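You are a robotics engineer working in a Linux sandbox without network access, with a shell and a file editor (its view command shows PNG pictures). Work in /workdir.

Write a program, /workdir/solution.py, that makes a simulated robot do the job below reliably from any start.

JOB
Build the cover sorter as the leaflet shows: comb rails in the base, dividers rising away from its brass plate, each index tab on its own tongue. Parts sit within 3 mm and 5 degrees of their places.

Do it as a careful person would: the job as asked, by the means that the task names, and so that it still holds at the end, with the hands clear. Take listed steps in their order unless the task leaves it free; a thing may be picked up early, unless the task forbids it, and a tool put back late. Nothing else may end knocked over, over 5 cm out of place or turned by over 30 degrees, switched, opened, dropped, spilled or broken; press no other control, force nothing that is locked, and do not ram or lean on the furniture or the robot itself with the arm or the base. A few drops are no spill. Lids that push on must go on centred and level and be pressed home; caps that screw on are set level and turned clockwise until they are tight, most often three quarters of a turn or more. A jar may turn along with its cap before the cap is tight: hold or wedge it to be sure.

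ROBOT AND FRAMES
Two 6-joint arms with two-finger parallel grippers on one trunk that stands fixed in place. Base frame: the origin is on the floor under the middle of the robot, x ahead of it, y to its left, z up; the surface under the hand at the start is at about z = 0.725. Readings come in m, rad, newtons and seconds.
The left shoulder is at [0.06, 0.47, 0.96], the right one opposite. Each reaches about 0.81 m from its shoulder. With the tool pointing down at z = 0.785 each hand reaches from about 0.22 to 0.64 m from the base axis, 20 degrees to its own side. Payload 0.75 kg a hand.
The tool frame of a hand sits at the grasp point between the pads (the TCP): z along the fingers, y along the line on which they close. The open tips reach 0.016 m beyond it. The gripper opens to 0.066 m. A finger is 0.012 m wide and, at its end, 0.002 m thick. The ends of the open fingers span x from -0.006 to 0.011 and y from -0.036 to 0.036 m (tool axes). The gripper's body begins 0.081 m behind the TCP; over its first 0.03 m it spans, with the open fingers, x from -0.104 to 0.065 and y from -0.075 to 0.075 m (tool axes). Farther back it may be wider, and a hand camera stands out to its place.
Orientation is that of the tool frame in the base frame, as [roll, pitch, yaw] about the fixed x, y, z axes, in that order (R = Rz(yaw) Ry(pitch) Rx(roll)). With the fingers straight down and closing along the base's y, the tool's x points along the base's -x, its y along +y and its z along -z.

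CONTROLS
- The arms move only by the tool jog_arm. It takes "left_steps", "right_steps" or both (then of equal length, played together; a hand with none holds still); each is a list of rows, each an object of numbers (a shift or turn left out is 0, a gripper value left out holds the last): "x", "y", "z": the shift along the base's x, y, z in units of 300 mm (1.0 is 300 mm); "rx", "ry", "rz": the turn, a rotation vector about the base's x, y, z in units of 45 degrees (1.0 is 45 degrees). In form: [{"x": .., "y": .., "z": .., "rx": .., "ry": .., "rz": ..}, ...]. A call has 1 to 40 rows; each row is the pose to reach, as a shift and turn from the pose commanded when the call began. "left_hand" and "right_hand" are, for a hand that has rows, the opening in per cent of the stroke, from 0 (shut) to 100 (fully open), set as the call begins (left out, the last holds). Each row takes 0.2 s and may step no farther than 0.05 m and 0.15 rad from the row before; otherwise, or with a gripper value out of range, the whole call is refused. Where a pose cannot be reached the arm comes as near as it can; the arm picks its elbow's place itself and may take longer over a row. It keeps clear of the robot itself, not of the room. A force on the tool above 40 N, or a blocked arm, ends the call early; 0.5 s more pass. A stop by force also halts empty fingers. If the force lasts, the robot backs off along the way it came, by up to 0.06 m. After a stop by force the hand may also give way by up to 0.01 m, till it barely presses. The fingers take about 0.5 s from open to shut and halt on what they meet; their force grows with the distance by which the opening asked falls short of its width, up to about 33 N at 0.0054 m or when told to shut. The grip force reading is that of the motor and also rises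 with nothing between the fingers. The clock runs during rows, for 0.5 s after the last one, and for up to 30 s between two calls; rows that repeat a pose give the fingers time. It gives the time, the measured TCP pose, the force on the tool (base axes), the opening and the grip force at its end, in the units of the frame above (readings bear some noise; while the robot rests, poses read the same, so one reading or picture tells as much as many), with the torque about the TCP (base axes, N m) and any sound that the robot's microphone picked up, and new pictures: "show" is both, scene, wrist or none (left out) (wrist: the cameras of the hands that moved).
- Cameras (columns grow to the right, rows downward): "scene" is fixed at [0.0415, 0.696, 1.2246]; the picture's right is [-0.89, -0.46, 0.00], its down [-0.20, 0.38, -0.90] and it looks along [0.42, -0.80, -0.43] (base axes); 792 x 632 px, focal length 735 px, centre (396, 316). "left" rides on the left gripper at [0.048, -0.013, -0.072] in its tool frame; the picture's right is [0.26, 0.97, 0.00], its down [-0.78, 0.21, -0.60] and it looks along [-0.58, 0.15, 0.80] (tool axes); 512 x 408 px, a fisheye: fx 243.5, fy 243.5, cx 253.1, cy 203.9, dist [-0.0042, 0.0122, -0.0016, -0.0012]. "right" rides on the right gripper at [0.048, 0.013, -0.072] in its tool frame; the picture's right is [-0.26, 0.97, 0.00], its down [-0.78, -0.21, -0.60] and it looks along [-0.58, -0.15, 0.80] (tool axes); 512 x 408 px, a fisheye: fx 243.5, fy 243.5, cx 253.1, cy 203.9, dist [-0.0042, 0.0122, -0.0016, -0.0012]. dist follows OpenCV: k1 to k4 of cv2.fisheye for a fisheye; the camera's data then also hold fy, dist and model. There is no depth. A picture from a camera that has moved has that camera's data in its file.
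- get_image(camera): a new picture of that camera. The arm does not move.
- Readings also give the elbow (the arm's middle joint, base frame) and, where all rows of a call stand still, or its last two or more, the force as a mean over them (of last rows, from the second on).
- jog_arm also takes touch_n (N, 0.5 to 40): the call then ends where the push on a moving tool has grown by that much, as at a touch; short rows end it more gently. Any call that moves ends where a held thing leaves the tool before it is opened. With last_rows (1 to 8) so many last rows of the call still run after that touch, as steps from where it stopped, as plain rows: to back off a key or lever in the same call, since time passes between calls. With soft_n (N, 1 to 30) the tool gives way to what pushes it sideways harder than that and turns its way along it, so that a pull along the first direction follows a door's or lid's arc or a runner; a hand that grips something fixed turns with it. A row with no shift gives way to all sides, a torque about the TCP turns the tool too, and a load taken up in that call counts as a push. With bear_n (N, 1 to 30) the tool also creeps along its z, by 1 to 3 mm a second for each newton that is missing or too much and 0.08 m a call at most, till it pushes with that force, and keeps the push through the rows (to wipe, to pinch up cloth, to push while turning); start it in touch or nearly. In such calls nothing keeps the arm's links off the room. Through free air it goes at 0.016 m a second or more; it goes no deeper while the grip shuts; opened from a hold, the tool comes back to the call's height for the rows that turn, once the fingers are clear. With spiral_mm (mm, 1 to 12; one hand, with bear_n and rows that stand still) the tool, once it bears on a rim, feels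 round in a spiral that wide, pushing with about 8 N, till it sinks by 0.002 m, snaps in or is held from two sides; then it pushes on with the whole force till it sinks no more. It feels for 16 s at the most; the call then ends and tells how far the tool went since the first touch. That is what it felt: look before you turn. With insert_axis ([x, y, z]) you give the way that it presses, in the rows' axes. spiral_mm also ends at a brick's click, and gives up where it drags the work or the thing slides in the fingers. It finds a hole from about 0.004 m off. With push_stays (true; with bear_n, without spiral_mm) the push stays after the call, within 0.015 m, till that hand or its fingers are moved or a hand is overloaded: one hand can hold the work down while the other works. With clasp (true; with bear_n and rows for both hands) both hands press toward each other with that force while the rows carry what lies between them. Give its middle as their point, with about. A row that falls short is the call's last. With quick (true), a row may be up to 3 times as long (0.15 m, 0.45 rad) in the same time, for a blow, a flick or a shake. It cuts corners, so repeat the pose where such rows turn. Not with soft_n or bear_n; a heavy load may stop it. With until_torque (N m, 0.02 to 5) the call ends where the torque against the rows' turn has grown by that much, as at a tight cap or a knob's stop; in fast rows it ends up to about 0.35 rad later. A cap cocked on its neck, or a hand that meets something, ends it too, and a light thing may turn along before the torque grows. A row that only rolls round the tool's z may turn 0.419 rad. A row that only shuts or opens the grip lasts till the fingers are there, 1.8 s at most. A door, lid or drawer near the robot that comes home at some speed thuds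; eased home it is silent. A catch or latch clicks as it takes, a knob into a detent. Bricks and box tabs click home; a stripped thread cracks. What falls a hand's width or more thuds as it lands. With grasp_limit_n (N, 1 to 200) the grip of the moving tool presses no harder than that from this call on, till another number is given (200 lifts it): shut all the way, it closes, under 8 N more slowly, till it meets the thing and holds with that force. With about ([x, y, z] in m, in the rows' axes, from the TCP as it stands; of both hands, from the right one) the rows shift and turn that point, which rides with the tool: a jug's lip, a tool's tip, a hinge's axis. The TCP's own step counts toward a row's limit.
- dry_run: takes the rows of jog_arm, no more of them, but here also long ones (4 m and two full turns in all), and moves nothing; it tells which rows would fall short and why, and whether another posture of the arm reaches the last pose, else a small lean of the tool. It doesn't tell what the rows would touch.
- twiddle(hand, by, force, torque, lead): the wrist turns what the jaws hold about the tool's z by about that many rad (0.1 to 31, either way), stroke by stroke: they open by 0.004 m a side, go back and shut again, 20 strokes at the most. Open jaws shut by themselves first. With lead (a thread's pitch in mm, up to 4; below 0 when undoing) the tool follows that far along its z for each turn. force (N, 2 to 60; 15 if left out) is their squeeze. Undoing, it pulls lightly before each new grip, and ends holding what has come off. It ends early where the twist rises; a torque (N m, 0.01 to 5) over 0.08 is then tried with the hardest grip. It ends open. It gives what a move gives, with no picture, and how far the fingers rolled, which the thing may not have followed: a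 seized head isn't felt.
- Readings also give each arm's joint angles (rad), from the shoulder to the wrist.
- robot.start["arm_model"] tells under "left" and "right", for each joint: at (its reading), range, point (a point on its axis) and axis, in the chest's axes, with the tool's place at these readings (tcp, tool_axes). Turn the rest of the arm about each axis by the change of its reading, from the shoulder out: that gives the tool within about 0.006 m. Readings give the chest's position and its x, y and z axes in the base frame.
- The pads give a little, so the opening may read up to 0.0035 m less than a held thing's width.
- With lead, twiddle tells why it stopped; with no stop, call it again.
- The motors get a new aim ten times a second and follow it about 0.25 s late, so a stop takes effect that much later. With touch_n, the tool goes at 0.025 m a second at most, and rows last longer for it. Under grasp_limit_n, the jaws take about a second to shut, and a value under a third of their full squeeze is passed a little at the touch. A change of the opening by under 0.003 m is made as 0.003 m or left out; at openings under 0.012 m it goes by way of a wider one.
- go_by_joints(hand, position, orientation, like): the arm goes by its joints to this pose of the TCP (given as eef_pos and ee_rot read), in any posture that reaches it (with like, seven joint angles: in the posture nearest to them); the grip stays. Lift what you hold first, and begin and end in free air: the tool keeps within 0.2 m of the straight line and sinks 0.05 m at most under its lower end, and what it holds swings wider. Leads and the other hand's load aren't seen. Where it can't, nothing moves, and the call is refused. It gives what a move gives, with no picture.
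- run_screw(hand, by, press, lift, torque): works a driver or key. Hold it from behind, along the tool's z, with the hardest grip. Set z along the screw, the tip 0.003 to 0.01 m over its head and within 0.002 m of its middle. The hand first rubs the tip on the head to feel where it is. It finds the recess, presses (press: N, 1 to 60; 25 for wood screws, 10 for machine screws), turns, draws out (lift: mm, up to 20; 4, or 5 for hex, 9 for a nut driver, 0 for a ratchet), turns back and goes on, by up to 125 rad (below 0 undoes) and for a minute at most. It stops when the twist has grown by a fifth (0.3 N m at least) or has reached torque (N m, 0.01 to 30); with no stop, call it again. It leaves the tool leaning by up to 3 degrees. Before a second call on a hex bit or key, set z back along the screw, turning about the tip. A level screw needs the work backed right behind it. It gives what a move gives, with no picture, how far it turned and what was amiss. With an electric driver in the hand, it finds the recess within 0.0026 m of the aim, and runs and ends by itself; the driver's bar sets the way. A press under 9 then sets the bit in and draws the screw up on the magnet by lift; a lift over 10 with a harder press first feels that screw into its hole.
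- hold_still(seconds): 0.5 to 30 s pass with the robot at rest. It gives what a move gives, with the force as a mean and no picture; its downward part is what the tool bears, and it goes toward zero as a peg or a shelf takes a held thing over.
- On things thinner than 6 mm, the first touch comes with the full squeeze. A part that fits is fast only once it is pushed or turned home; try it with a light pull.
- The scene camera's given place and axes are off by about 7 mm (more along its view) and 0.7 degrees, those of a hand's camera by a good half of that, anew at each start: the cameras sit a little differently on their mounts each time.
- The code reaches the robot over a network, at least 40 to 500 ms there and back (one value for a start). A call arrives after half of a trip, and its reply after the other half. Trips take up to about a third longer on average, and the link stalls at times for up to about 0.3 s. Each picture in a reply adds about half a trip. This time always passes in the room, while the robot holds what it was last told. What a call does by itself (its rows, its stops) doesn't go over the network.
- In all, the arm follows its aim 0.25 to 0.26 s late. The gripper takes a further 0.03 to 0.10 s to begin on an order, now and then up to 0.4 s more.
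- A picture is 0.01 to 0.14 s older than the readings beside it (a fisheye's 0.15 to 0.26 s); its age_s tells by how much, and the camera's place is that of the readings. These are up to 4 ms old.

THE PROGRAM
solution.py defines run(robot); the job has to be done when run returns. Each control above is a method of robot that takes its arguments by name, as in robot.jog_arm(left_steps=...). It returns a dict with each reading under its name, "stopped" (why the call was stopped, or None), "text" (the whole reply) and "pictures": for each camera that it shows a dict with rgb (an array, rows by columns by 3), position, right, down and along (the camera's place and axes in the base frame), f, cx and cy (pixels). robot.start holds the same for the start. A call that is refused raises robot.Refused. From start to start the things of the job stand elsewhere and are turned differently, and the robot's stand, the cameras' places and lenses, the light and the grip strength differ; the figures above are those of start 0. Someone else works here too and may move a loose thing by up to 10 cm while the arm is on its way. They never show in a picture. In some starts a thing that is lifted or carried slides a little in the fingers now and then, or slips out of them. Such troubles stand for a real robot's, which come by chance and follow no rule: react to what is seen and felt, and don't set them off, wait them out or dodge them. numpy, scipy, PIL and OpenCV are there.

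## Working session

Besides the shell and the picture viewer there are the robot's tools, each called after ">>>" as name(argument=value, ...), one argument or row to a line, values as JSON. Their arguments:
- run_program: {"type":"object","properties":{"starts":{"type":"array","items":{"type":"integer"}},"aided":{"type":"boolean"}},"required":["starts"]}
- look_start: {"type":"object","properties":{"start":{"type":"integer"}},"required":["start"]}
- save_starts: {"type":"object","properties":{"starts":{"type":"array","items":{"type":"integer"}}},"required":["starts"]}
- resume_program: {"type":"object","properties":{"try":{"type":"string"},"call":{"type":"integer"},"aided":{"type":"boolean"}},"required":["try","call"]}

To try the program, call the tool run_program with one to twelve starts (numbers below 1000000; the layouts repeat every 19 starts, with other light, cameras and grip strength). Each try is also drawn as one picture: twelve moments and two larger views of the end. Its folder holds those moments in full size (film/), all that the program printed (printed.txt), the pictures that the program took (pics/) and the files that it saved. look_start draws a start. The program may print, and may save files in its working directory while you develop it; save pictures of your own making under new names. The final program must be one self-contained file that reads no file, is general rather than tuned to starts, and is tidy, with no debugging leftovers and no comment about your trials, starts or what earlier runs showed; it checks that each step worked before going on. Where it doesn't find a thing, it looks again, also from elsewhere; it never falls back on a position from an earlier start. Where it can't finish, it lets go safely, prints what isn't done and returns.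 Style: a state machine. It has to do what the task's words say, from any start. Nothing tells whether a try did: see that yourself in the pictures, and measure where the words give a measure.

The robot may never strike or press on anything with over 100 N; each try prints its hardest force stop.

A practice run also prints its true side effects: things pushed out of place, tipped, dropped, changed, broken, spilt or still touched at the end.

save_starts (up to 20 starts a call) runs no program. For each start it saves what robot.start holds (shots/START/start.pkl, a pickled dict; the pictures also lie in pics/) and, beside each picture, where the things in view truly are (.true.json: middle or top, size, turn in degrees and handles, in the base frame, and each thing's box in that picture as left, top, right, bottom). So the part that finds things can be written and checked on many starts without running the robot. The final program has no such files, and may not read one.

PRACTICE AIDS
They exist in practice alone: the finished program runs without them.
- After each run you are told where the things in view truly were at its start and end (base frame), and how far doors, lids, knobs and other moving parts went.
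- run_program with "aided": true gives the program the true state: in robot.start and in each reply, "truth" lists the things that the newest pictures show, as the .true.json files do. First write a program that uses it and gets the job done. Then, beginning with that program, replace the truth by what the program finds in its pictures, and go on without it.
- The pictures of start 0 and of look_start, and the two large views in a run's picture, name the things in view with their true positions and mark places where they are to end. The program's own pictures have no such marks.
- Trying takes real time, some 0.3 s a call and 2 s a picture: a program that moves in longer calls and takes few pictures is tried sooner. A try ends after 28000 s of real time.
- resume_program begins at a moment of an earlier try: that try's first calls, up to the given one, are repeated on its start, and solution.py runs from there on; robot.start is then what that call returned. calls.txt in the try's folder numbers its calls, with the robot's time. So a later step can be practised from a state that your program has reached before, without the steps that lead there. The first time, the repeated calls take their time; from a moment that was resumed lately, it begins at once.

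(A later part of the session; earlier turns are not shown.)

View /workdir/dev/m1.png

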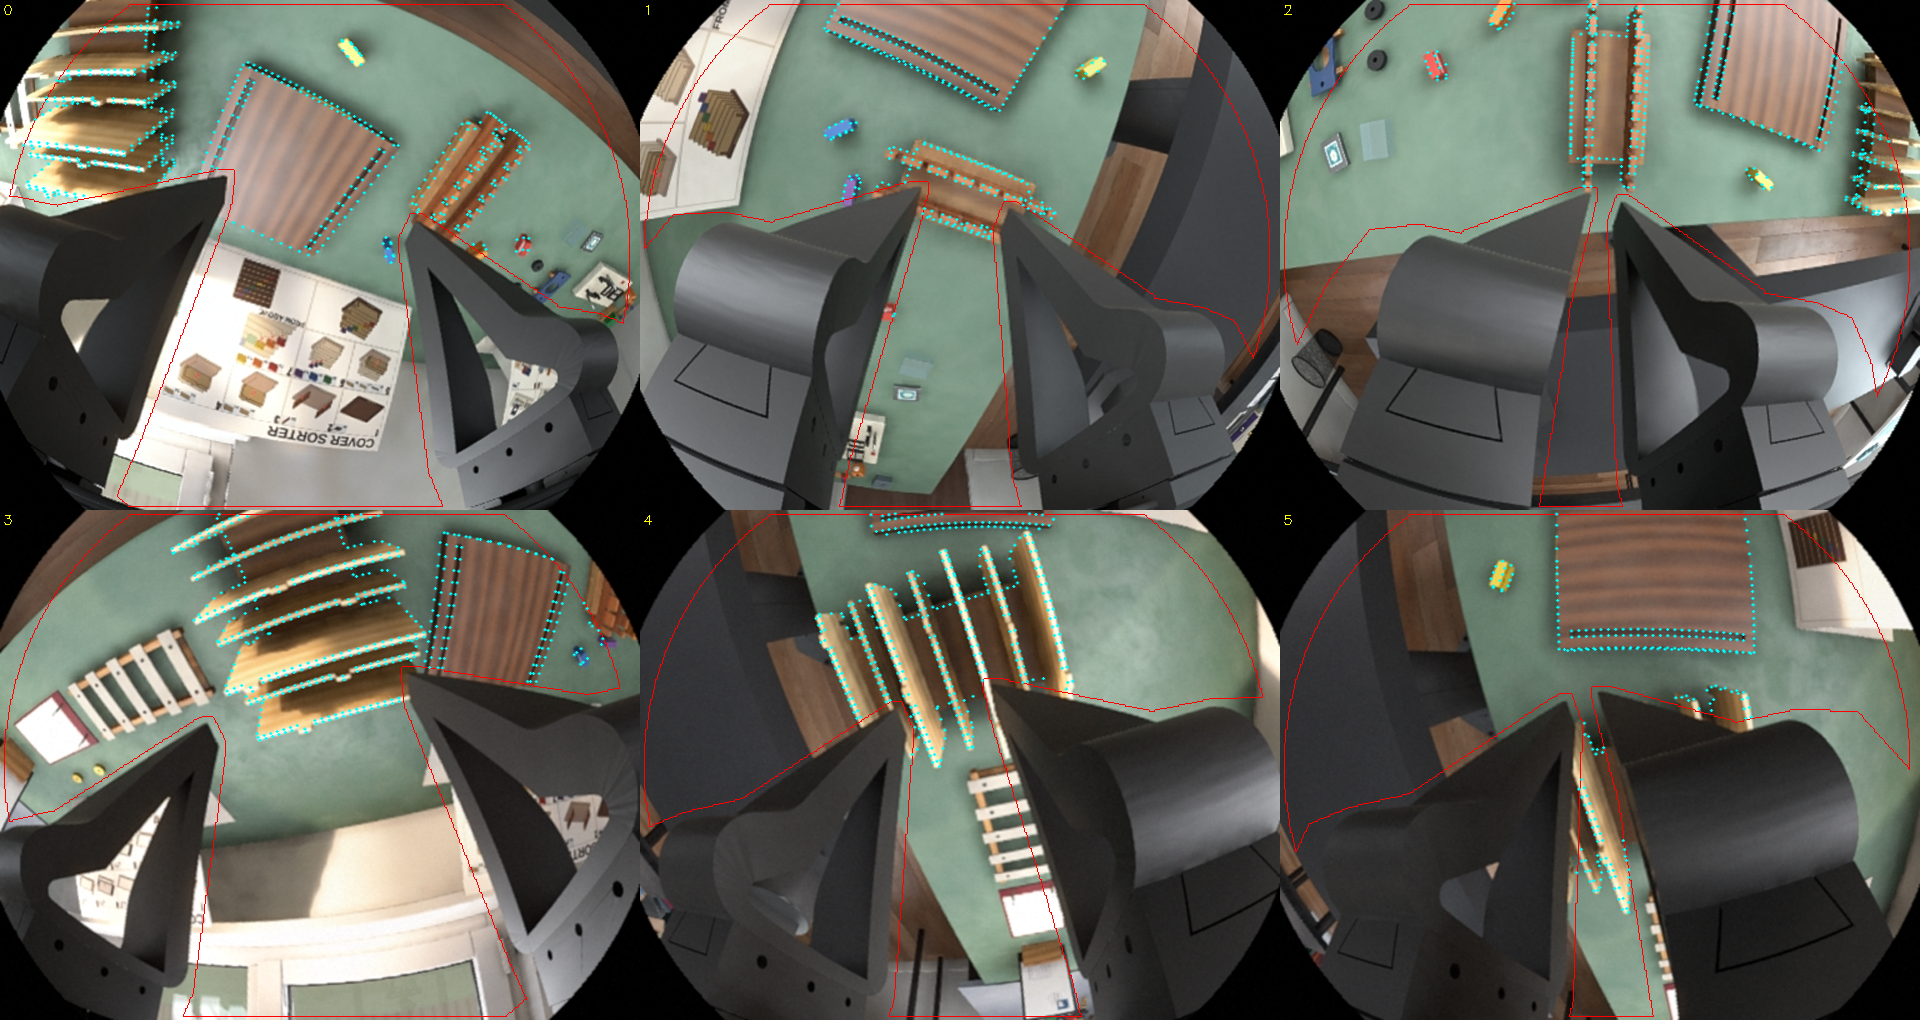

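```bash
cd /workdir; ls; ls src dev runs; wc -l src/*.py
```

```text
build.sh
dev
pics
runs
shots
solution.py
src
start0
dev:
ML0.npy
a.png
a1.py
a10.py
a11.py
a12.py
a13.py
a14.py
a2.py
a3.py
a4.py
a5.py
a6.py
a7.py
a8.py
a9.py
b.png
dv.py
e1.py
e2.py
e3.py
e3b.py
e4.py
e5.py
fing.pkl
k003.pkl
k008.pkl
k008b.pkl
kin.py
lay.py
logwrap.py
m1.png
m2.png
mont.py
plot.py
t1.py
t2.py
t3.py
t4.py
t5.py
t6.py
t7.py
v0.py
v1.py
xlib.py

runs:
002_start1
003_start0
004_start0
005_start0
006_start0
007_start0
007_start5
008_start1
008_start10
008_start11
008_start13
008_start14
008_start16
008_start17
008_start18
008_start3
008_start5
008_start7
008_start9

src:
a_geometry.py
b_pictures.py
c_arms.py
d_world.py
e_motion.py
  197 src/a_geometry.py
  103 src/b_pictures.py
  130 src/c_arms.py
  312 src/d_world.py
   85 src/e_motion.py
  827 total
```

```bash
cd /workdir; cat src/a_geometry.py src/b_pictures.py src/c_arms.py
```

```text
import cv2
import numpy as np
from scipy.spatial import cKDTree
from scipy.spatial.transform import Rotation

# --------------------------------------------------------------------------------------
# The kit (metres). A part's frame stands at the middle of its foot, x along it, z up.
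# The base's x points to the right and its y away from the brass plate.
# --------------------------------------------------------------------------------------
TABLE_Z = 0.725
BASE_SIZE = (0.210, 0.220, 0.020)
GROOVE_X, GROOVE_WIDTH, GROOVE_LENGTH, GROOVE_DEPTH = 0.088, 0.007, 0.197, 0.008
RAIL_SIZE = (0.196, 0.006, 0.048)
SLOT_PITCH, SLOT_WIDTH, SLOT_DEPTH = 0.028, 0.006, 0.020
DIVIDER_LENGTH, DIVIDER_THICKNESS, NOTCH_WIDTH = 0.204, 0.005, 0.007
DIVIDER_HEIGHTS = tuple(0.056 + 0.011 * k for k in range(7))
TONGUE_X = (None, -0.070, -0.042, -0.014, 0.014, 0.042, 0.070)
TONGUE_WIDTH, TONGUE_HEIGHT = 0.016, 0.010
TAB_SIZE = (0.032, 0.012, 0.026)
TAB_COLOURS = (None, "red", "orange", "yellow", "green", "blue", "purple")
RACK_FLOOR = 0.010
RAIL_RACK_SIZE, RAIL_RACK_PITCH = (0.140, 0.080, 0.020), 0.044
DIVIDER_RACK_SIZE, DIVIDER_RACK_PITCH = (0.120, 0.264, 0.020), 0.038
RACK_ORDER = (1, 0, 4, 2, 6, 3, 5)

EX, EY, EZ = np.eye(3)


# --------------------------------------------------------------------------------------
# Poses
# --------------------------------------------------------------------------------------
def rotation(vector):
    """The rotation matrix of a rotation vector."""
    return cv2.Rodrigues(np.asarray(vector, float))[0]


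def rotation_vector(matrix):
    return Rotation.from_matrix(matrix[:3, :3]).as_rotvec()


def pose(position=(0, 0, 0), turn=None):
    """A 4 x 4 pose from a position and a rotation matrix."""
    matrix = np.eye(4)
    matrix[:3, 3] = position
    if turn is not None:
        matrix[:3, :3] = turn
    return matrix


def upright(x, y, z, yaw=0.0):
    return pose((x, y, z), rotation(EZ * yaw))


def nudge(change):
    """The pose of a small shift and rotation vector."""
    return pose(change[:3], rotation(change[3:]))


def inverse(matrix):
    return pose(-matrix[:3, :3].T @ matrix[:3, 3], matrix[:3, :3].T)


def transform(matrix, points):
    return np.asarray(points, float) @ matrix[:3, :3].T + matrix[:3, 3]


def yaw_of(matrix):
    return np.arctan2(matrix[1, 0], matrix[0, 0])


def wrap(angle, period=2 * np.pi):
    return (angle + period / 2) % period - period / 2


def turn_between(a, b):
    return np.arccos(np.clip((np.trace(a[:3, :3].T @ b[:3, :3]) - 1) / 2, -1, 1))


def between(start, end, longest_shift, longest_turn):
    """Evenly spaced poses on the straight way from one pose to another, without the first."""
    shift, turn = end[:3, 3] - start[:3, 3], rotation_vector(end[:3, :3] @ start[:3, :3].T)
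    count = 1 + int(max(np.linalg.norm(shift) / longest_shift, np.linalg.norm(turn) / longest_turn))
    return [pose(start[:3, 3] + shift * part, rotation(turn * part) @ start[:3, :3])
            for part in np.arange(1, count + 1) / count]


def frame_twists(matrix):
    """Columns: the world twists of shifts along and turns about a frame's own axes."""
    axes = matrix[:3, :3]
    return np.block([[axes, np.cross(matrix[:3, 3], axes.T).T], [np.zeros((3, 3)), axes]])


# --------------------------------------------------------------------------------------
# Shapes: points on the edges, to match with pictures, and boxes, to know what hides what
# --------------------------------------------------------------------------------------
class Shape:
    def __init__(self):
        self.rows = []
        self.boxes = []

    def add_edge(self, start, end, normal_a, normal_b):
        """Points 1 mm apart; 'stride' is the spacing at which a point is still used."""
        start, end = np.array(start, float), np.array(end, float)
        length = np.linalg.norm(end - start)
        count = max(1, int(length / 0.001) - 1)
        for index in range(count):
            away = abs(index - count // 2)
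            stride = 0.001 * (away & -away) if away else length
            point = start + (end - start) * (index + 1) / (count + 1)
            self.rows.append(np.r_[point, (end - start) / length, normal_a, normal_b, stride])

    def add_solid(self, low, high):
        self.boxes.append((low, high))

    def add_block(self, size):
        low, high = np.multiply(size, (-0.5, -0.5, 0)), np.multiply(size, (0.5, 0.5, 1))
        self.add_solid(low, high)
        self.add_outline([(low[0], 0), (high[0], 0), (high[0], high[2]), (low[0], high[2])], size[1])

    def add_outline(self, corners, thickness):
        """The edges of a plate whose outline runs anticlockwise in x and z."""
        corners = np.array([(x, 0, z) for x, z in corners])
        sides = np.roll(corners, -1, axis=0) - corners
        normals = np.cross(EY, sides / np.linalg.norm(sides, axis=1, keepdims=True))
        half = EY * thickness / 2
        for k, (corner, side, normal) in enumerate(zip(corners, sides, normals)):
            self.add_edge(corner + half, corner + side + half, normal, EY)
            self.add_edge(corner - half, corner + side - half, normal, -EY)
            if normals[k - 1] @ side < 0:
                self.add_edge(corner - half, corner + half, normals[k - 1], normal)

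    def finish(self):
        rows = np.array(self.rows).reshape(-1, 13)
        self.points, self.directions = rows[:, 0:3], rows[:, 3:6]
        self.normals_a, self.normals_b, self.strides = rows[:, 6:9], rows[:, 9:12], rows[:, 12]
        self.boxes = np.array(self.boxes, float).reshape(-1, 2, 3)
        return self

    def hides(self, eye, points):
        """Which of the points lie behind one of the boxes (all in the shape's frame)."""
        rays = points - eye
        rays = np.where(np.abs(rays) < 1e-9, 1e-9, rays)[:, None]
        near = (self.boxes[:, 0] + 2e-4 - eye) / rays
        far = (self.boxes[:, 1] - 2e-4 - eye) / rays
        enter, leave = np.minimum(near, far).max(axis=2), np.maximum(near, far).min(axis=2)
        return ((enter < leave) & (enter < 1) & (leave > 0)).any(axis=1)


def block_shape(size):
    shape = Shape()
    shape.add_block(size)
    return shape.finish()


def base_shape():
    shape = Shape()
    shape.add_block(BASE_SIZE)
    across, along = EX * GROOVE_WIDTH / 2, EY * GROOVE_LENGTH / 2
    for x in (-GROOVE_X, GROOVE_X):
        middle = np.array([x, 0, BASE_SIZE[2]])
        for sign in (-1, 1):
            shape.add_edge(middle + sign * across - along, middle + sign * across + along, EZ, -sign * EX)
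            shape.add_edge(middle + sign * along - across, middle + sign * along + across, EZ, -sign * EY)
    return shape.finish()


def rail_shape():
    shape = Shape()
    end, half, top = RAIL_SIZE[0] / 2, RAIL_SIZE[1] / 2, RAIL_SIZE[2]
    floor = top - SLOT_DEPTH
    corners, tooth_end = [(-end, 0), (end, 0), (end, top)], end
    for k in range(3, -4, -1):
        right, left = k * SLOT_PITCH + SLOT_WIDTH / 2, k * SLOT_PITCH - SLOT_WIDTH / 2
        corners += [(right, top), (right, floor), (left, floor), (left, top)]
        shape.add_solid((right, -half, 0), (tooth_end, half, top))
        tooth_end = left
    shape.add_solid((-end, -half, 0), (tooth_end, half, top))
    shape.add_solid((-end, -half, 0), (end, half, floor))
    shape.add_outline(corners + [(-end, top)], RAIL_SIZE[1])
    return shape.finish()


def divider_shape(rank):
    shape = Shape()
    end, half, top = DIVIDER_LENGTH / 2, DIVIDER_THICKNESS / 2, DIVIDER_HEIGHTS[rank]
    inner, outer = GROOVE_X - NOTCH_WIDTH / 2, GROOVE_X + NOTCH_WIDTH / 2
    corners = [(-end, 0), (-outer, 0), (-outer, SLOT_DEPTH), (-inner, SLOT_DEPTH), (-inner, 0),
               (inner, 0), (inner, SLOT_DEPTH), (outer, SLOT_DEPTH), (outer, 0), (end, 0), (end, top)]
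    for left, right, foot in ((-end, end, SLOT_DEPTH), (-end, -outer, 0), (-inner, inner, 0), (outer, end, 0)):
        shape.add_solid((left, -half, foot), (right, half, top))
    if TONGUE_X[rank] is not None:
        left, right = TONGUE_X[rank] - TONGUE_WIDTH / 2, TONGUE_X[rank] + TONGUE_WIDTH / 2
        tip = top + TONGUE_HEIGHT
        corners += [(right, top), (right, tip), (left, tip), (left, top)]
        shape.add_solid((left, -half, SLOT_DEPTH), (right, half, tip))
    shape.add_outline(corners + [(-end, top)], DIVIDER_THICKNESS)
    return shape.finish()


# --------------------------------------------------------------------------------------
# Pictures
# --------------------------------------------------------------------------------------
class Picture:
    """One picture with its lens and the maps that the matching works on."""

    DIRECTIONS = 8

    def __init__(self, data):
        self.rgb = np.ascontiguousarray(data["rgb"])
        self.focal = np.array([data["f"], data.get("fy", data["f"])])
        self.centre = np.array([data["cx"], data["cy"]])
        self.distortion = np.array(data["dist"]) if "dist" in data else None
        axes = np.array([data["right"], data["down"], data["along"]]).T
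        self.given_pose = pose(data["position"], Rotation.from_matrix(axes).as_matrix())
        self.height, self.width = self.rgb.shape[:2]
        self.smooth = cv2.GaussianBlur(self.rgb.astype(np.float32), (0, 0), 0.6)
        red, green, blue = cv2.split(self.smooth)
        self.features = cv2.merge([(red + green + blue) / 3, 1.6 * (red - green), 0.8 * (green - blue)])
        self.usable = np.zeros((self.height, self.width), np.uint8)
        self.usable[3:-3, 3:-3] = 1
        if self.distortion is not None:
            rows, columns = np.ogrid[:self.height, :self.width]
            self.usable[np.hypot(columns - self.centre[0], rows - self.centre[1]) > 1.03 * self.focal[0]] = 0
        self._distances = None

    def _bend(self, angle):
        return np.polyval(np.r_[self.distortion[::-1], 1], angle * angle)

    def project(self, points):
        """Pixels of points given in the camera's frame."""
        if self.distortion is None:
            scale = 1 / np.maximum(points[..., 2], 1e-4)
        else:
            radius = np.hypot(points[..., 0], points[..., 1]) + 1e-12
            angle = np.minimum(np.arctan2(radius, points[..., 2]), 1.6)
            scale = angle * self._bend(angle) / radius
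        return self.centre + self.focal * points[..., :2] * scale[..., None]

    def rays(self, pixels):
        """Directions, in the camera's frame, in which pixels look."""
        flat = (np.asarray(pixels, float) - self.centre) / self.focal
        radius = np.linalg.norm(flat, axis=-1, keepdims=True) + 1e-12
        angle = np.arctan(radius)
        if self.distortion is not None:
            for _ in range(6):
                angle = radius / self._bend(angle)
        return np.concatenate([flat / radius * np.sin(angle), np.cos(angle)], axis=-1)

    def lookup(self, image, pixels):
        """The nearest pixel's value; the picture's border stands for what lies outside."""
        columns = np.clip(np.rint(pixels[..., 0]).astype(int), 0, self.width - 1)
        rows = np.clip(np.rint(pixels[..., 1]).astype(int), 0, self.height - 1)
        return image[rows, columns]

    @staticmethod
    def sample(image, pixels):
        pixels = pixels.astype(np.float32)
        return cv2.remap(image, pixels[..., 0], pixels[..., 1], cv2.INTER_LINEAR, borderMode=cv2.BORDER_REPLICATE)

    def edge_distances(self):
        """For each direction of an edge's normal, the distance to the nearest such edge."""
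        if self._distances is None:
            gx = cv2.Sobel(self.features, cv2.CV_32F, 1, 0, scale=1 / 8)
            gy = cv2.Sobel(self.features, cv2.CV_32F, 0, 1, scale=1 / 8)
            xx, xy, yy = (cv2.GaussianBlur((a * b).sum(axis=2), (0, 0), 0.7) for a, b in ((gx, gx), (gx, gy), (gy, gy)))
            angle = 0.5 * np.arctan2(2 * xy, xx - yy)
            normal = np.dstack([np.cos(angle), np.sin(angle)])
            slope = np.linalg.norm(gx * normal[..., :1] + gy * normal[..., 1:], axis=2)
            grid = np.dstack(np.meshgrid(np.arange(self.width), np.arange(self.height)))
            crest = (slope >= self.sample(slope, grid + normal)) & (slope >= self.sample(slope, grid - normal))
            crest &= (slope > 0.035 * (self.features[..., 0] + 40)) & (self.usable > 0)
            step = np.pi / self.DIRECTIONS
            self._distances = np.array([
                cv2.distanceTransform((~(crest & (np.abs(wrap(angle - k * step, np.pi)) < step))).astype(np.uint8),
                                      cv2.DIST_L2, 3) for k in range(self.DIRECTIONS)])
        return self._distances

    def edge_distance(self, pixels, normals):
        """How far each pixel is from an edge with such a normal."""
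        turn = np.arctan2(normals[..., 1], normals[..., 0])
        direction = np.rint(turn * self.DIRECTIONS / np.pi).astype(int) % self.DIRECTIONS
        columns = np.clip(np.rint(pixels[..., 0]).astype(int), 0, self.width - 1)
        rows = np.clip(np.rint(pixels[..., 1]).astype(int), 0, self.height - 1)
        return self.edge_distances()[direction, rows, columns]

    def find_edges(self, pixels, normals, reach):
        """Along each normal, the offset of the likeliest edge and how clear it is (0 to 1)."""
        offsets = np.arange(-reach - 1, reach + 1.01, 0.5)
        line = pixels[:, None] + offsets[None, :, None] * normals[:, None]
        aside = normals[:, None, ::-1] * (-1, 1)
        profile = sum(self.sample(self.features, line + k * aside) for k in (-1, 0, 1)) / 3
        slope = np.linalg.norm(profile[:, 2:] - profile[:, :-2], axis=2)
        before, middle, after = slope[:, :-2], slope[:, 1:-1], slope[:, 2:]
        contrast = middle / (profile[:, 2:-2, 0] + 40)
        offsets = offsets[2:-2]
        score = ((middle >= before) & (middle > after)) * np.minimum(contrast, 0.15) * np.exp(-(offsets / reach) ** 2)
        best = (np.arange(len(pixels)), score.argmax(axis=1))
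        curvature = np.minimum(before[best] - 2 * middle[best] + after[best], -1e-6)
        offset = offsets[best[1]] + np.clip(0.25 * (before[best] - after[best]) / curvature, -0.3, 0.3)
        return offset, (score[best] > 0) * np.clip((contrast[best] - 0.02) / 0.05, 0, 1)


# --------------------------------------------------------------------------------------
# Arms. Joint vectors are (waist, shoulder, elbow, forearm roll, wrist pitch, wrist roll);
# the kinematics take one vector or a whole array of them.
# --------------------------------------------------------------------------------------
JOINTS = [0, 1, 3, 4, 5, 6]
JOINT_AXES = (2, 1, 1, 0, 1, 0)
JOINT_ZEROS = np.array([0, 0, -np.pi / 2, 0, 0, 0])
LINKS = np.array([(0, 0, 0), (0.05955, 0, 0.3), (0.3, 0, 0), (0, 0, 0), (0, 0, 0), (0.2, 0, 0)])
UPPER_ARM, FOREARM, HAND_LENGTH = np.linalg.norm(LINKS[[1, 2, 5]], axis=1)
FULL_OPENING = 0.066
TOOL_IN_WRIST = np.array([[0, 0, 1], [0, 1, 0], [-1, 0, 0]], float)

# One finger, with y measured outward from its pad: two convex pieces, and its straight edges,
# each with the side from which it is seen.
FINGER_PIECES = (
    np.array([(8.6, 0, 16), (8.2, 2, 16), (-1.7, 0, 16), (-1.7, 2, 16), (18, 6, -37), (18, 24, -33),
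              (-28, 7.2, -56), (-14, 24, -35)]) / 1000,
    np.array([(18, 6, -37), (18, 26, -34), (25, 7, -43), (25, 28, -43), (28.5, 7, -50), (28.5, 30, -50),
              (27, 7, -58), (27, 31, -58), (-28, 7.2, -56), (-21, 8, -80), (18, 8, -80), (18, 38, -80),
              (-21, 38, -80)]) / 1000,
)
FINGER_EDGES = np.array([
    [(8.6, 3.0, 13.5), (14.9, 17.1, -18.3), (1, 0, 0)],
    [(9.1, 0.2, 13.0), (14.2, 3.5, -16.0), (1, 0, 0)],
    [(-2.9, 0.3, 12.1), (-22.6, 5.7, -41.7), (0, -1, 0)],
    [(7.0, -0.1, 15.6), (0.0, -0.1, 15.7), (0, -1, 0)],
]) / 1000


def finger_shape(opening):
    shape = Shape()
    for side in (-1, 1):
        for start, end, normal in (FINGER_EDGES + np.outer((1, 1, 0), EY * opening / 2)) * (1, side, 1):
            shape.add_edge(start, end, normal, normal)
    return shape.finish()


def axis_rotation(axis, angles):
    """Rotation matrices about x, y or z (0, 1, 2)."""
    a, b = (axis + 1) % 3, (axis + 2) % 3
    matrix = np.zeros(np.shape(angles) + (3, 3))
    matrix[..., axis, axis] = 1
    matrix[..., a, a] = matrix[..., b, b] = np.cos(angles)
    matrix[..., b, a] = np.sin(angles)
    matrix[..., a, b] = -matrix[..., b, a]
    return matrix


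def tool_pose(position, heading, lean=0.0):
    """A tool that points down with its camera side toward a heading, then leans its tips that way."""
    return pose(position, axis_rotation(2, heading) @ axis_rotation(1, -lean) @ np.diag((1.0, -1.0, -1.0)))


class Arm:
    """One arm's kinematics and its latest readings."""

    def __init__(self, name, start):
        self.name = name
        model = start["arm_model"][name]
        self.limits = np.array(model["range"])[JOINTS]
        self.shoulder = np.add(start["chest position"], model["point"][1])
        self.side = np.sign(self.shoulder[1])
        mirror = model["axis"][0][2]
        self.signs = np.array([mirror, 1, 1, mirror, 1, mirror])
        self.read(start)

    def chain(self, joints):
        """The tool's pose, and each joint's axis and a point on it."""
        shape = np.shape(joints)[:-1]
        tool, axes, points = np.zeros(shape + (4, 4)), np.empty(shape + (6, 3)), np.empty(shape + (6, 3))
        frame, place = np.eye(3), self.shoulder
        for k, axis in enumerate(JOINT_AXES):
            frame = frame @ axis_rotation(axis, joints[..., k] + JOINT_ZEROS[k])
            axes[..., k, :], points[..., k, :] = frame[..., axis], place
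            place = place + frame @ LINKS[k]
        tool[..., :3, :3], tool[..., :3, 3], tool[..., 3, 3] = frame @ TOOL_IN_WRIST, place, 1
        return tool, axes, points

    def forward(self, joints):
        return self.chain(joints)[0]

    def wrist(self, tool):
        """From the shoulder to the wrist."""
        return tool[..., :3, 3] - HAND_LENGTH * tool[..., :3, 2] - self.shoulder

    def solve(self, tool):
        """The joints for a tool pose, with the elbow up; out of reach, the arm points at it."""
        wrist = self.wrist(tool)
        span = np.linalg.norm(wrist, axis=-1)
        joints = np.empty(np.shape(span) + (6,))
        joints[..., 0] = np.arctan2(wrist[..., 1], wrist[..., 0])
        dip = -np.arcsin(wrist[..., 2] / span)
        upper, fore = (np.arccos(np.clip((a * a + span * span - b * b) / (2 * a * span), -1, 1))
                       for a, b in ((UPPER_ARM, FOREARM), (FOREARM, UPPER_ARM)))
        joints[..., 1] = dip - upper + np.arctan2(LINKS[1, 2], LINKS[1, 0])
        joints[..., 2] = dip + fore - joints[..., 1] - JOINT_ZEROS[2]
        forearm = axis_rotation(2, joints[..., 0]) @ axis_rotation(1, dip + fore)
        rest = np.swapaxes(forearm, -1, -2) @ tool[..., :3, :3] @ TOOL_IN_WRIST.T
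        joints[..., 3] = np.arctan2(rest[..., 1, 0], -rest[..., 2, 0])
        joints[..., 4] = np.arccos(np.clip(rest[..., 0, 0], -1, 1))
        joints[..., 5] = np.arctan2(rest[..., 0, 1], rest[..., 0, 2])
        return joints

    def mismatch(self, joints, target):
        """How far a pose is from the tool at these joints, and the Jacobian there."""
        tool, axes, points = self.chain(joints)
        error = np.r_[target[:3, 3] - tool[:3, 3], rotation_vector(target[:3, :3] @ tool[:3, :3].T)]
        return error, np.r_[np.cross(axes, tool[:3, 3] - points).T, axes.T]

    def loads(self, joints):
        """Roughly, the torque that the arm's own weight puts on each joint."""
        tool, axes, points = self.chain(joints)
        hand = tool[..., :3, 3] - 0.11 * tool[..., :3, 2] - 0.01 * tool[..., :3, 0]
        loads = np.zeros(np.shape(joints))
        for last, mass, place in ((2, 0.6, points[..., 2, :]), (3, 0.5, points[..., 3, :]), (5, 0.9, hand)):
            levers = np.cross(axes, place[..., None, :] - points)[..., 2]
            loads[..., :last] -= 9.81 * mass * levers[..., :last]
        return loads

    def read(self, reply):
        """Take in a reply's readings; the joint angles are sharpened with the tool's pose."""
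        joints = np.array(reply[self.name + "_joint angles"])[JOINTS] * self.signs
        tool = pose(reply[self.name + "_eef_pos"], Rotation.from_euler("xyz", reply[self.name + "_ee_rot"]).as_matrix())
        error, jacobian = self.mismatch(joints, tool)
        weighted = jacobian.T * np.repeat((1 / 0.00015, 1 / 0.0007), 3) ** 2
        self.joints = joints + np.linalg.solve(weighted @ jacobian + np.eye(6) / 0.0006 ** 2, weighted @ error)
        self.opening = reply[self.name + "_grip_width"]
        self.force = np.array(reply[self.name + "_wrist_force"])
```

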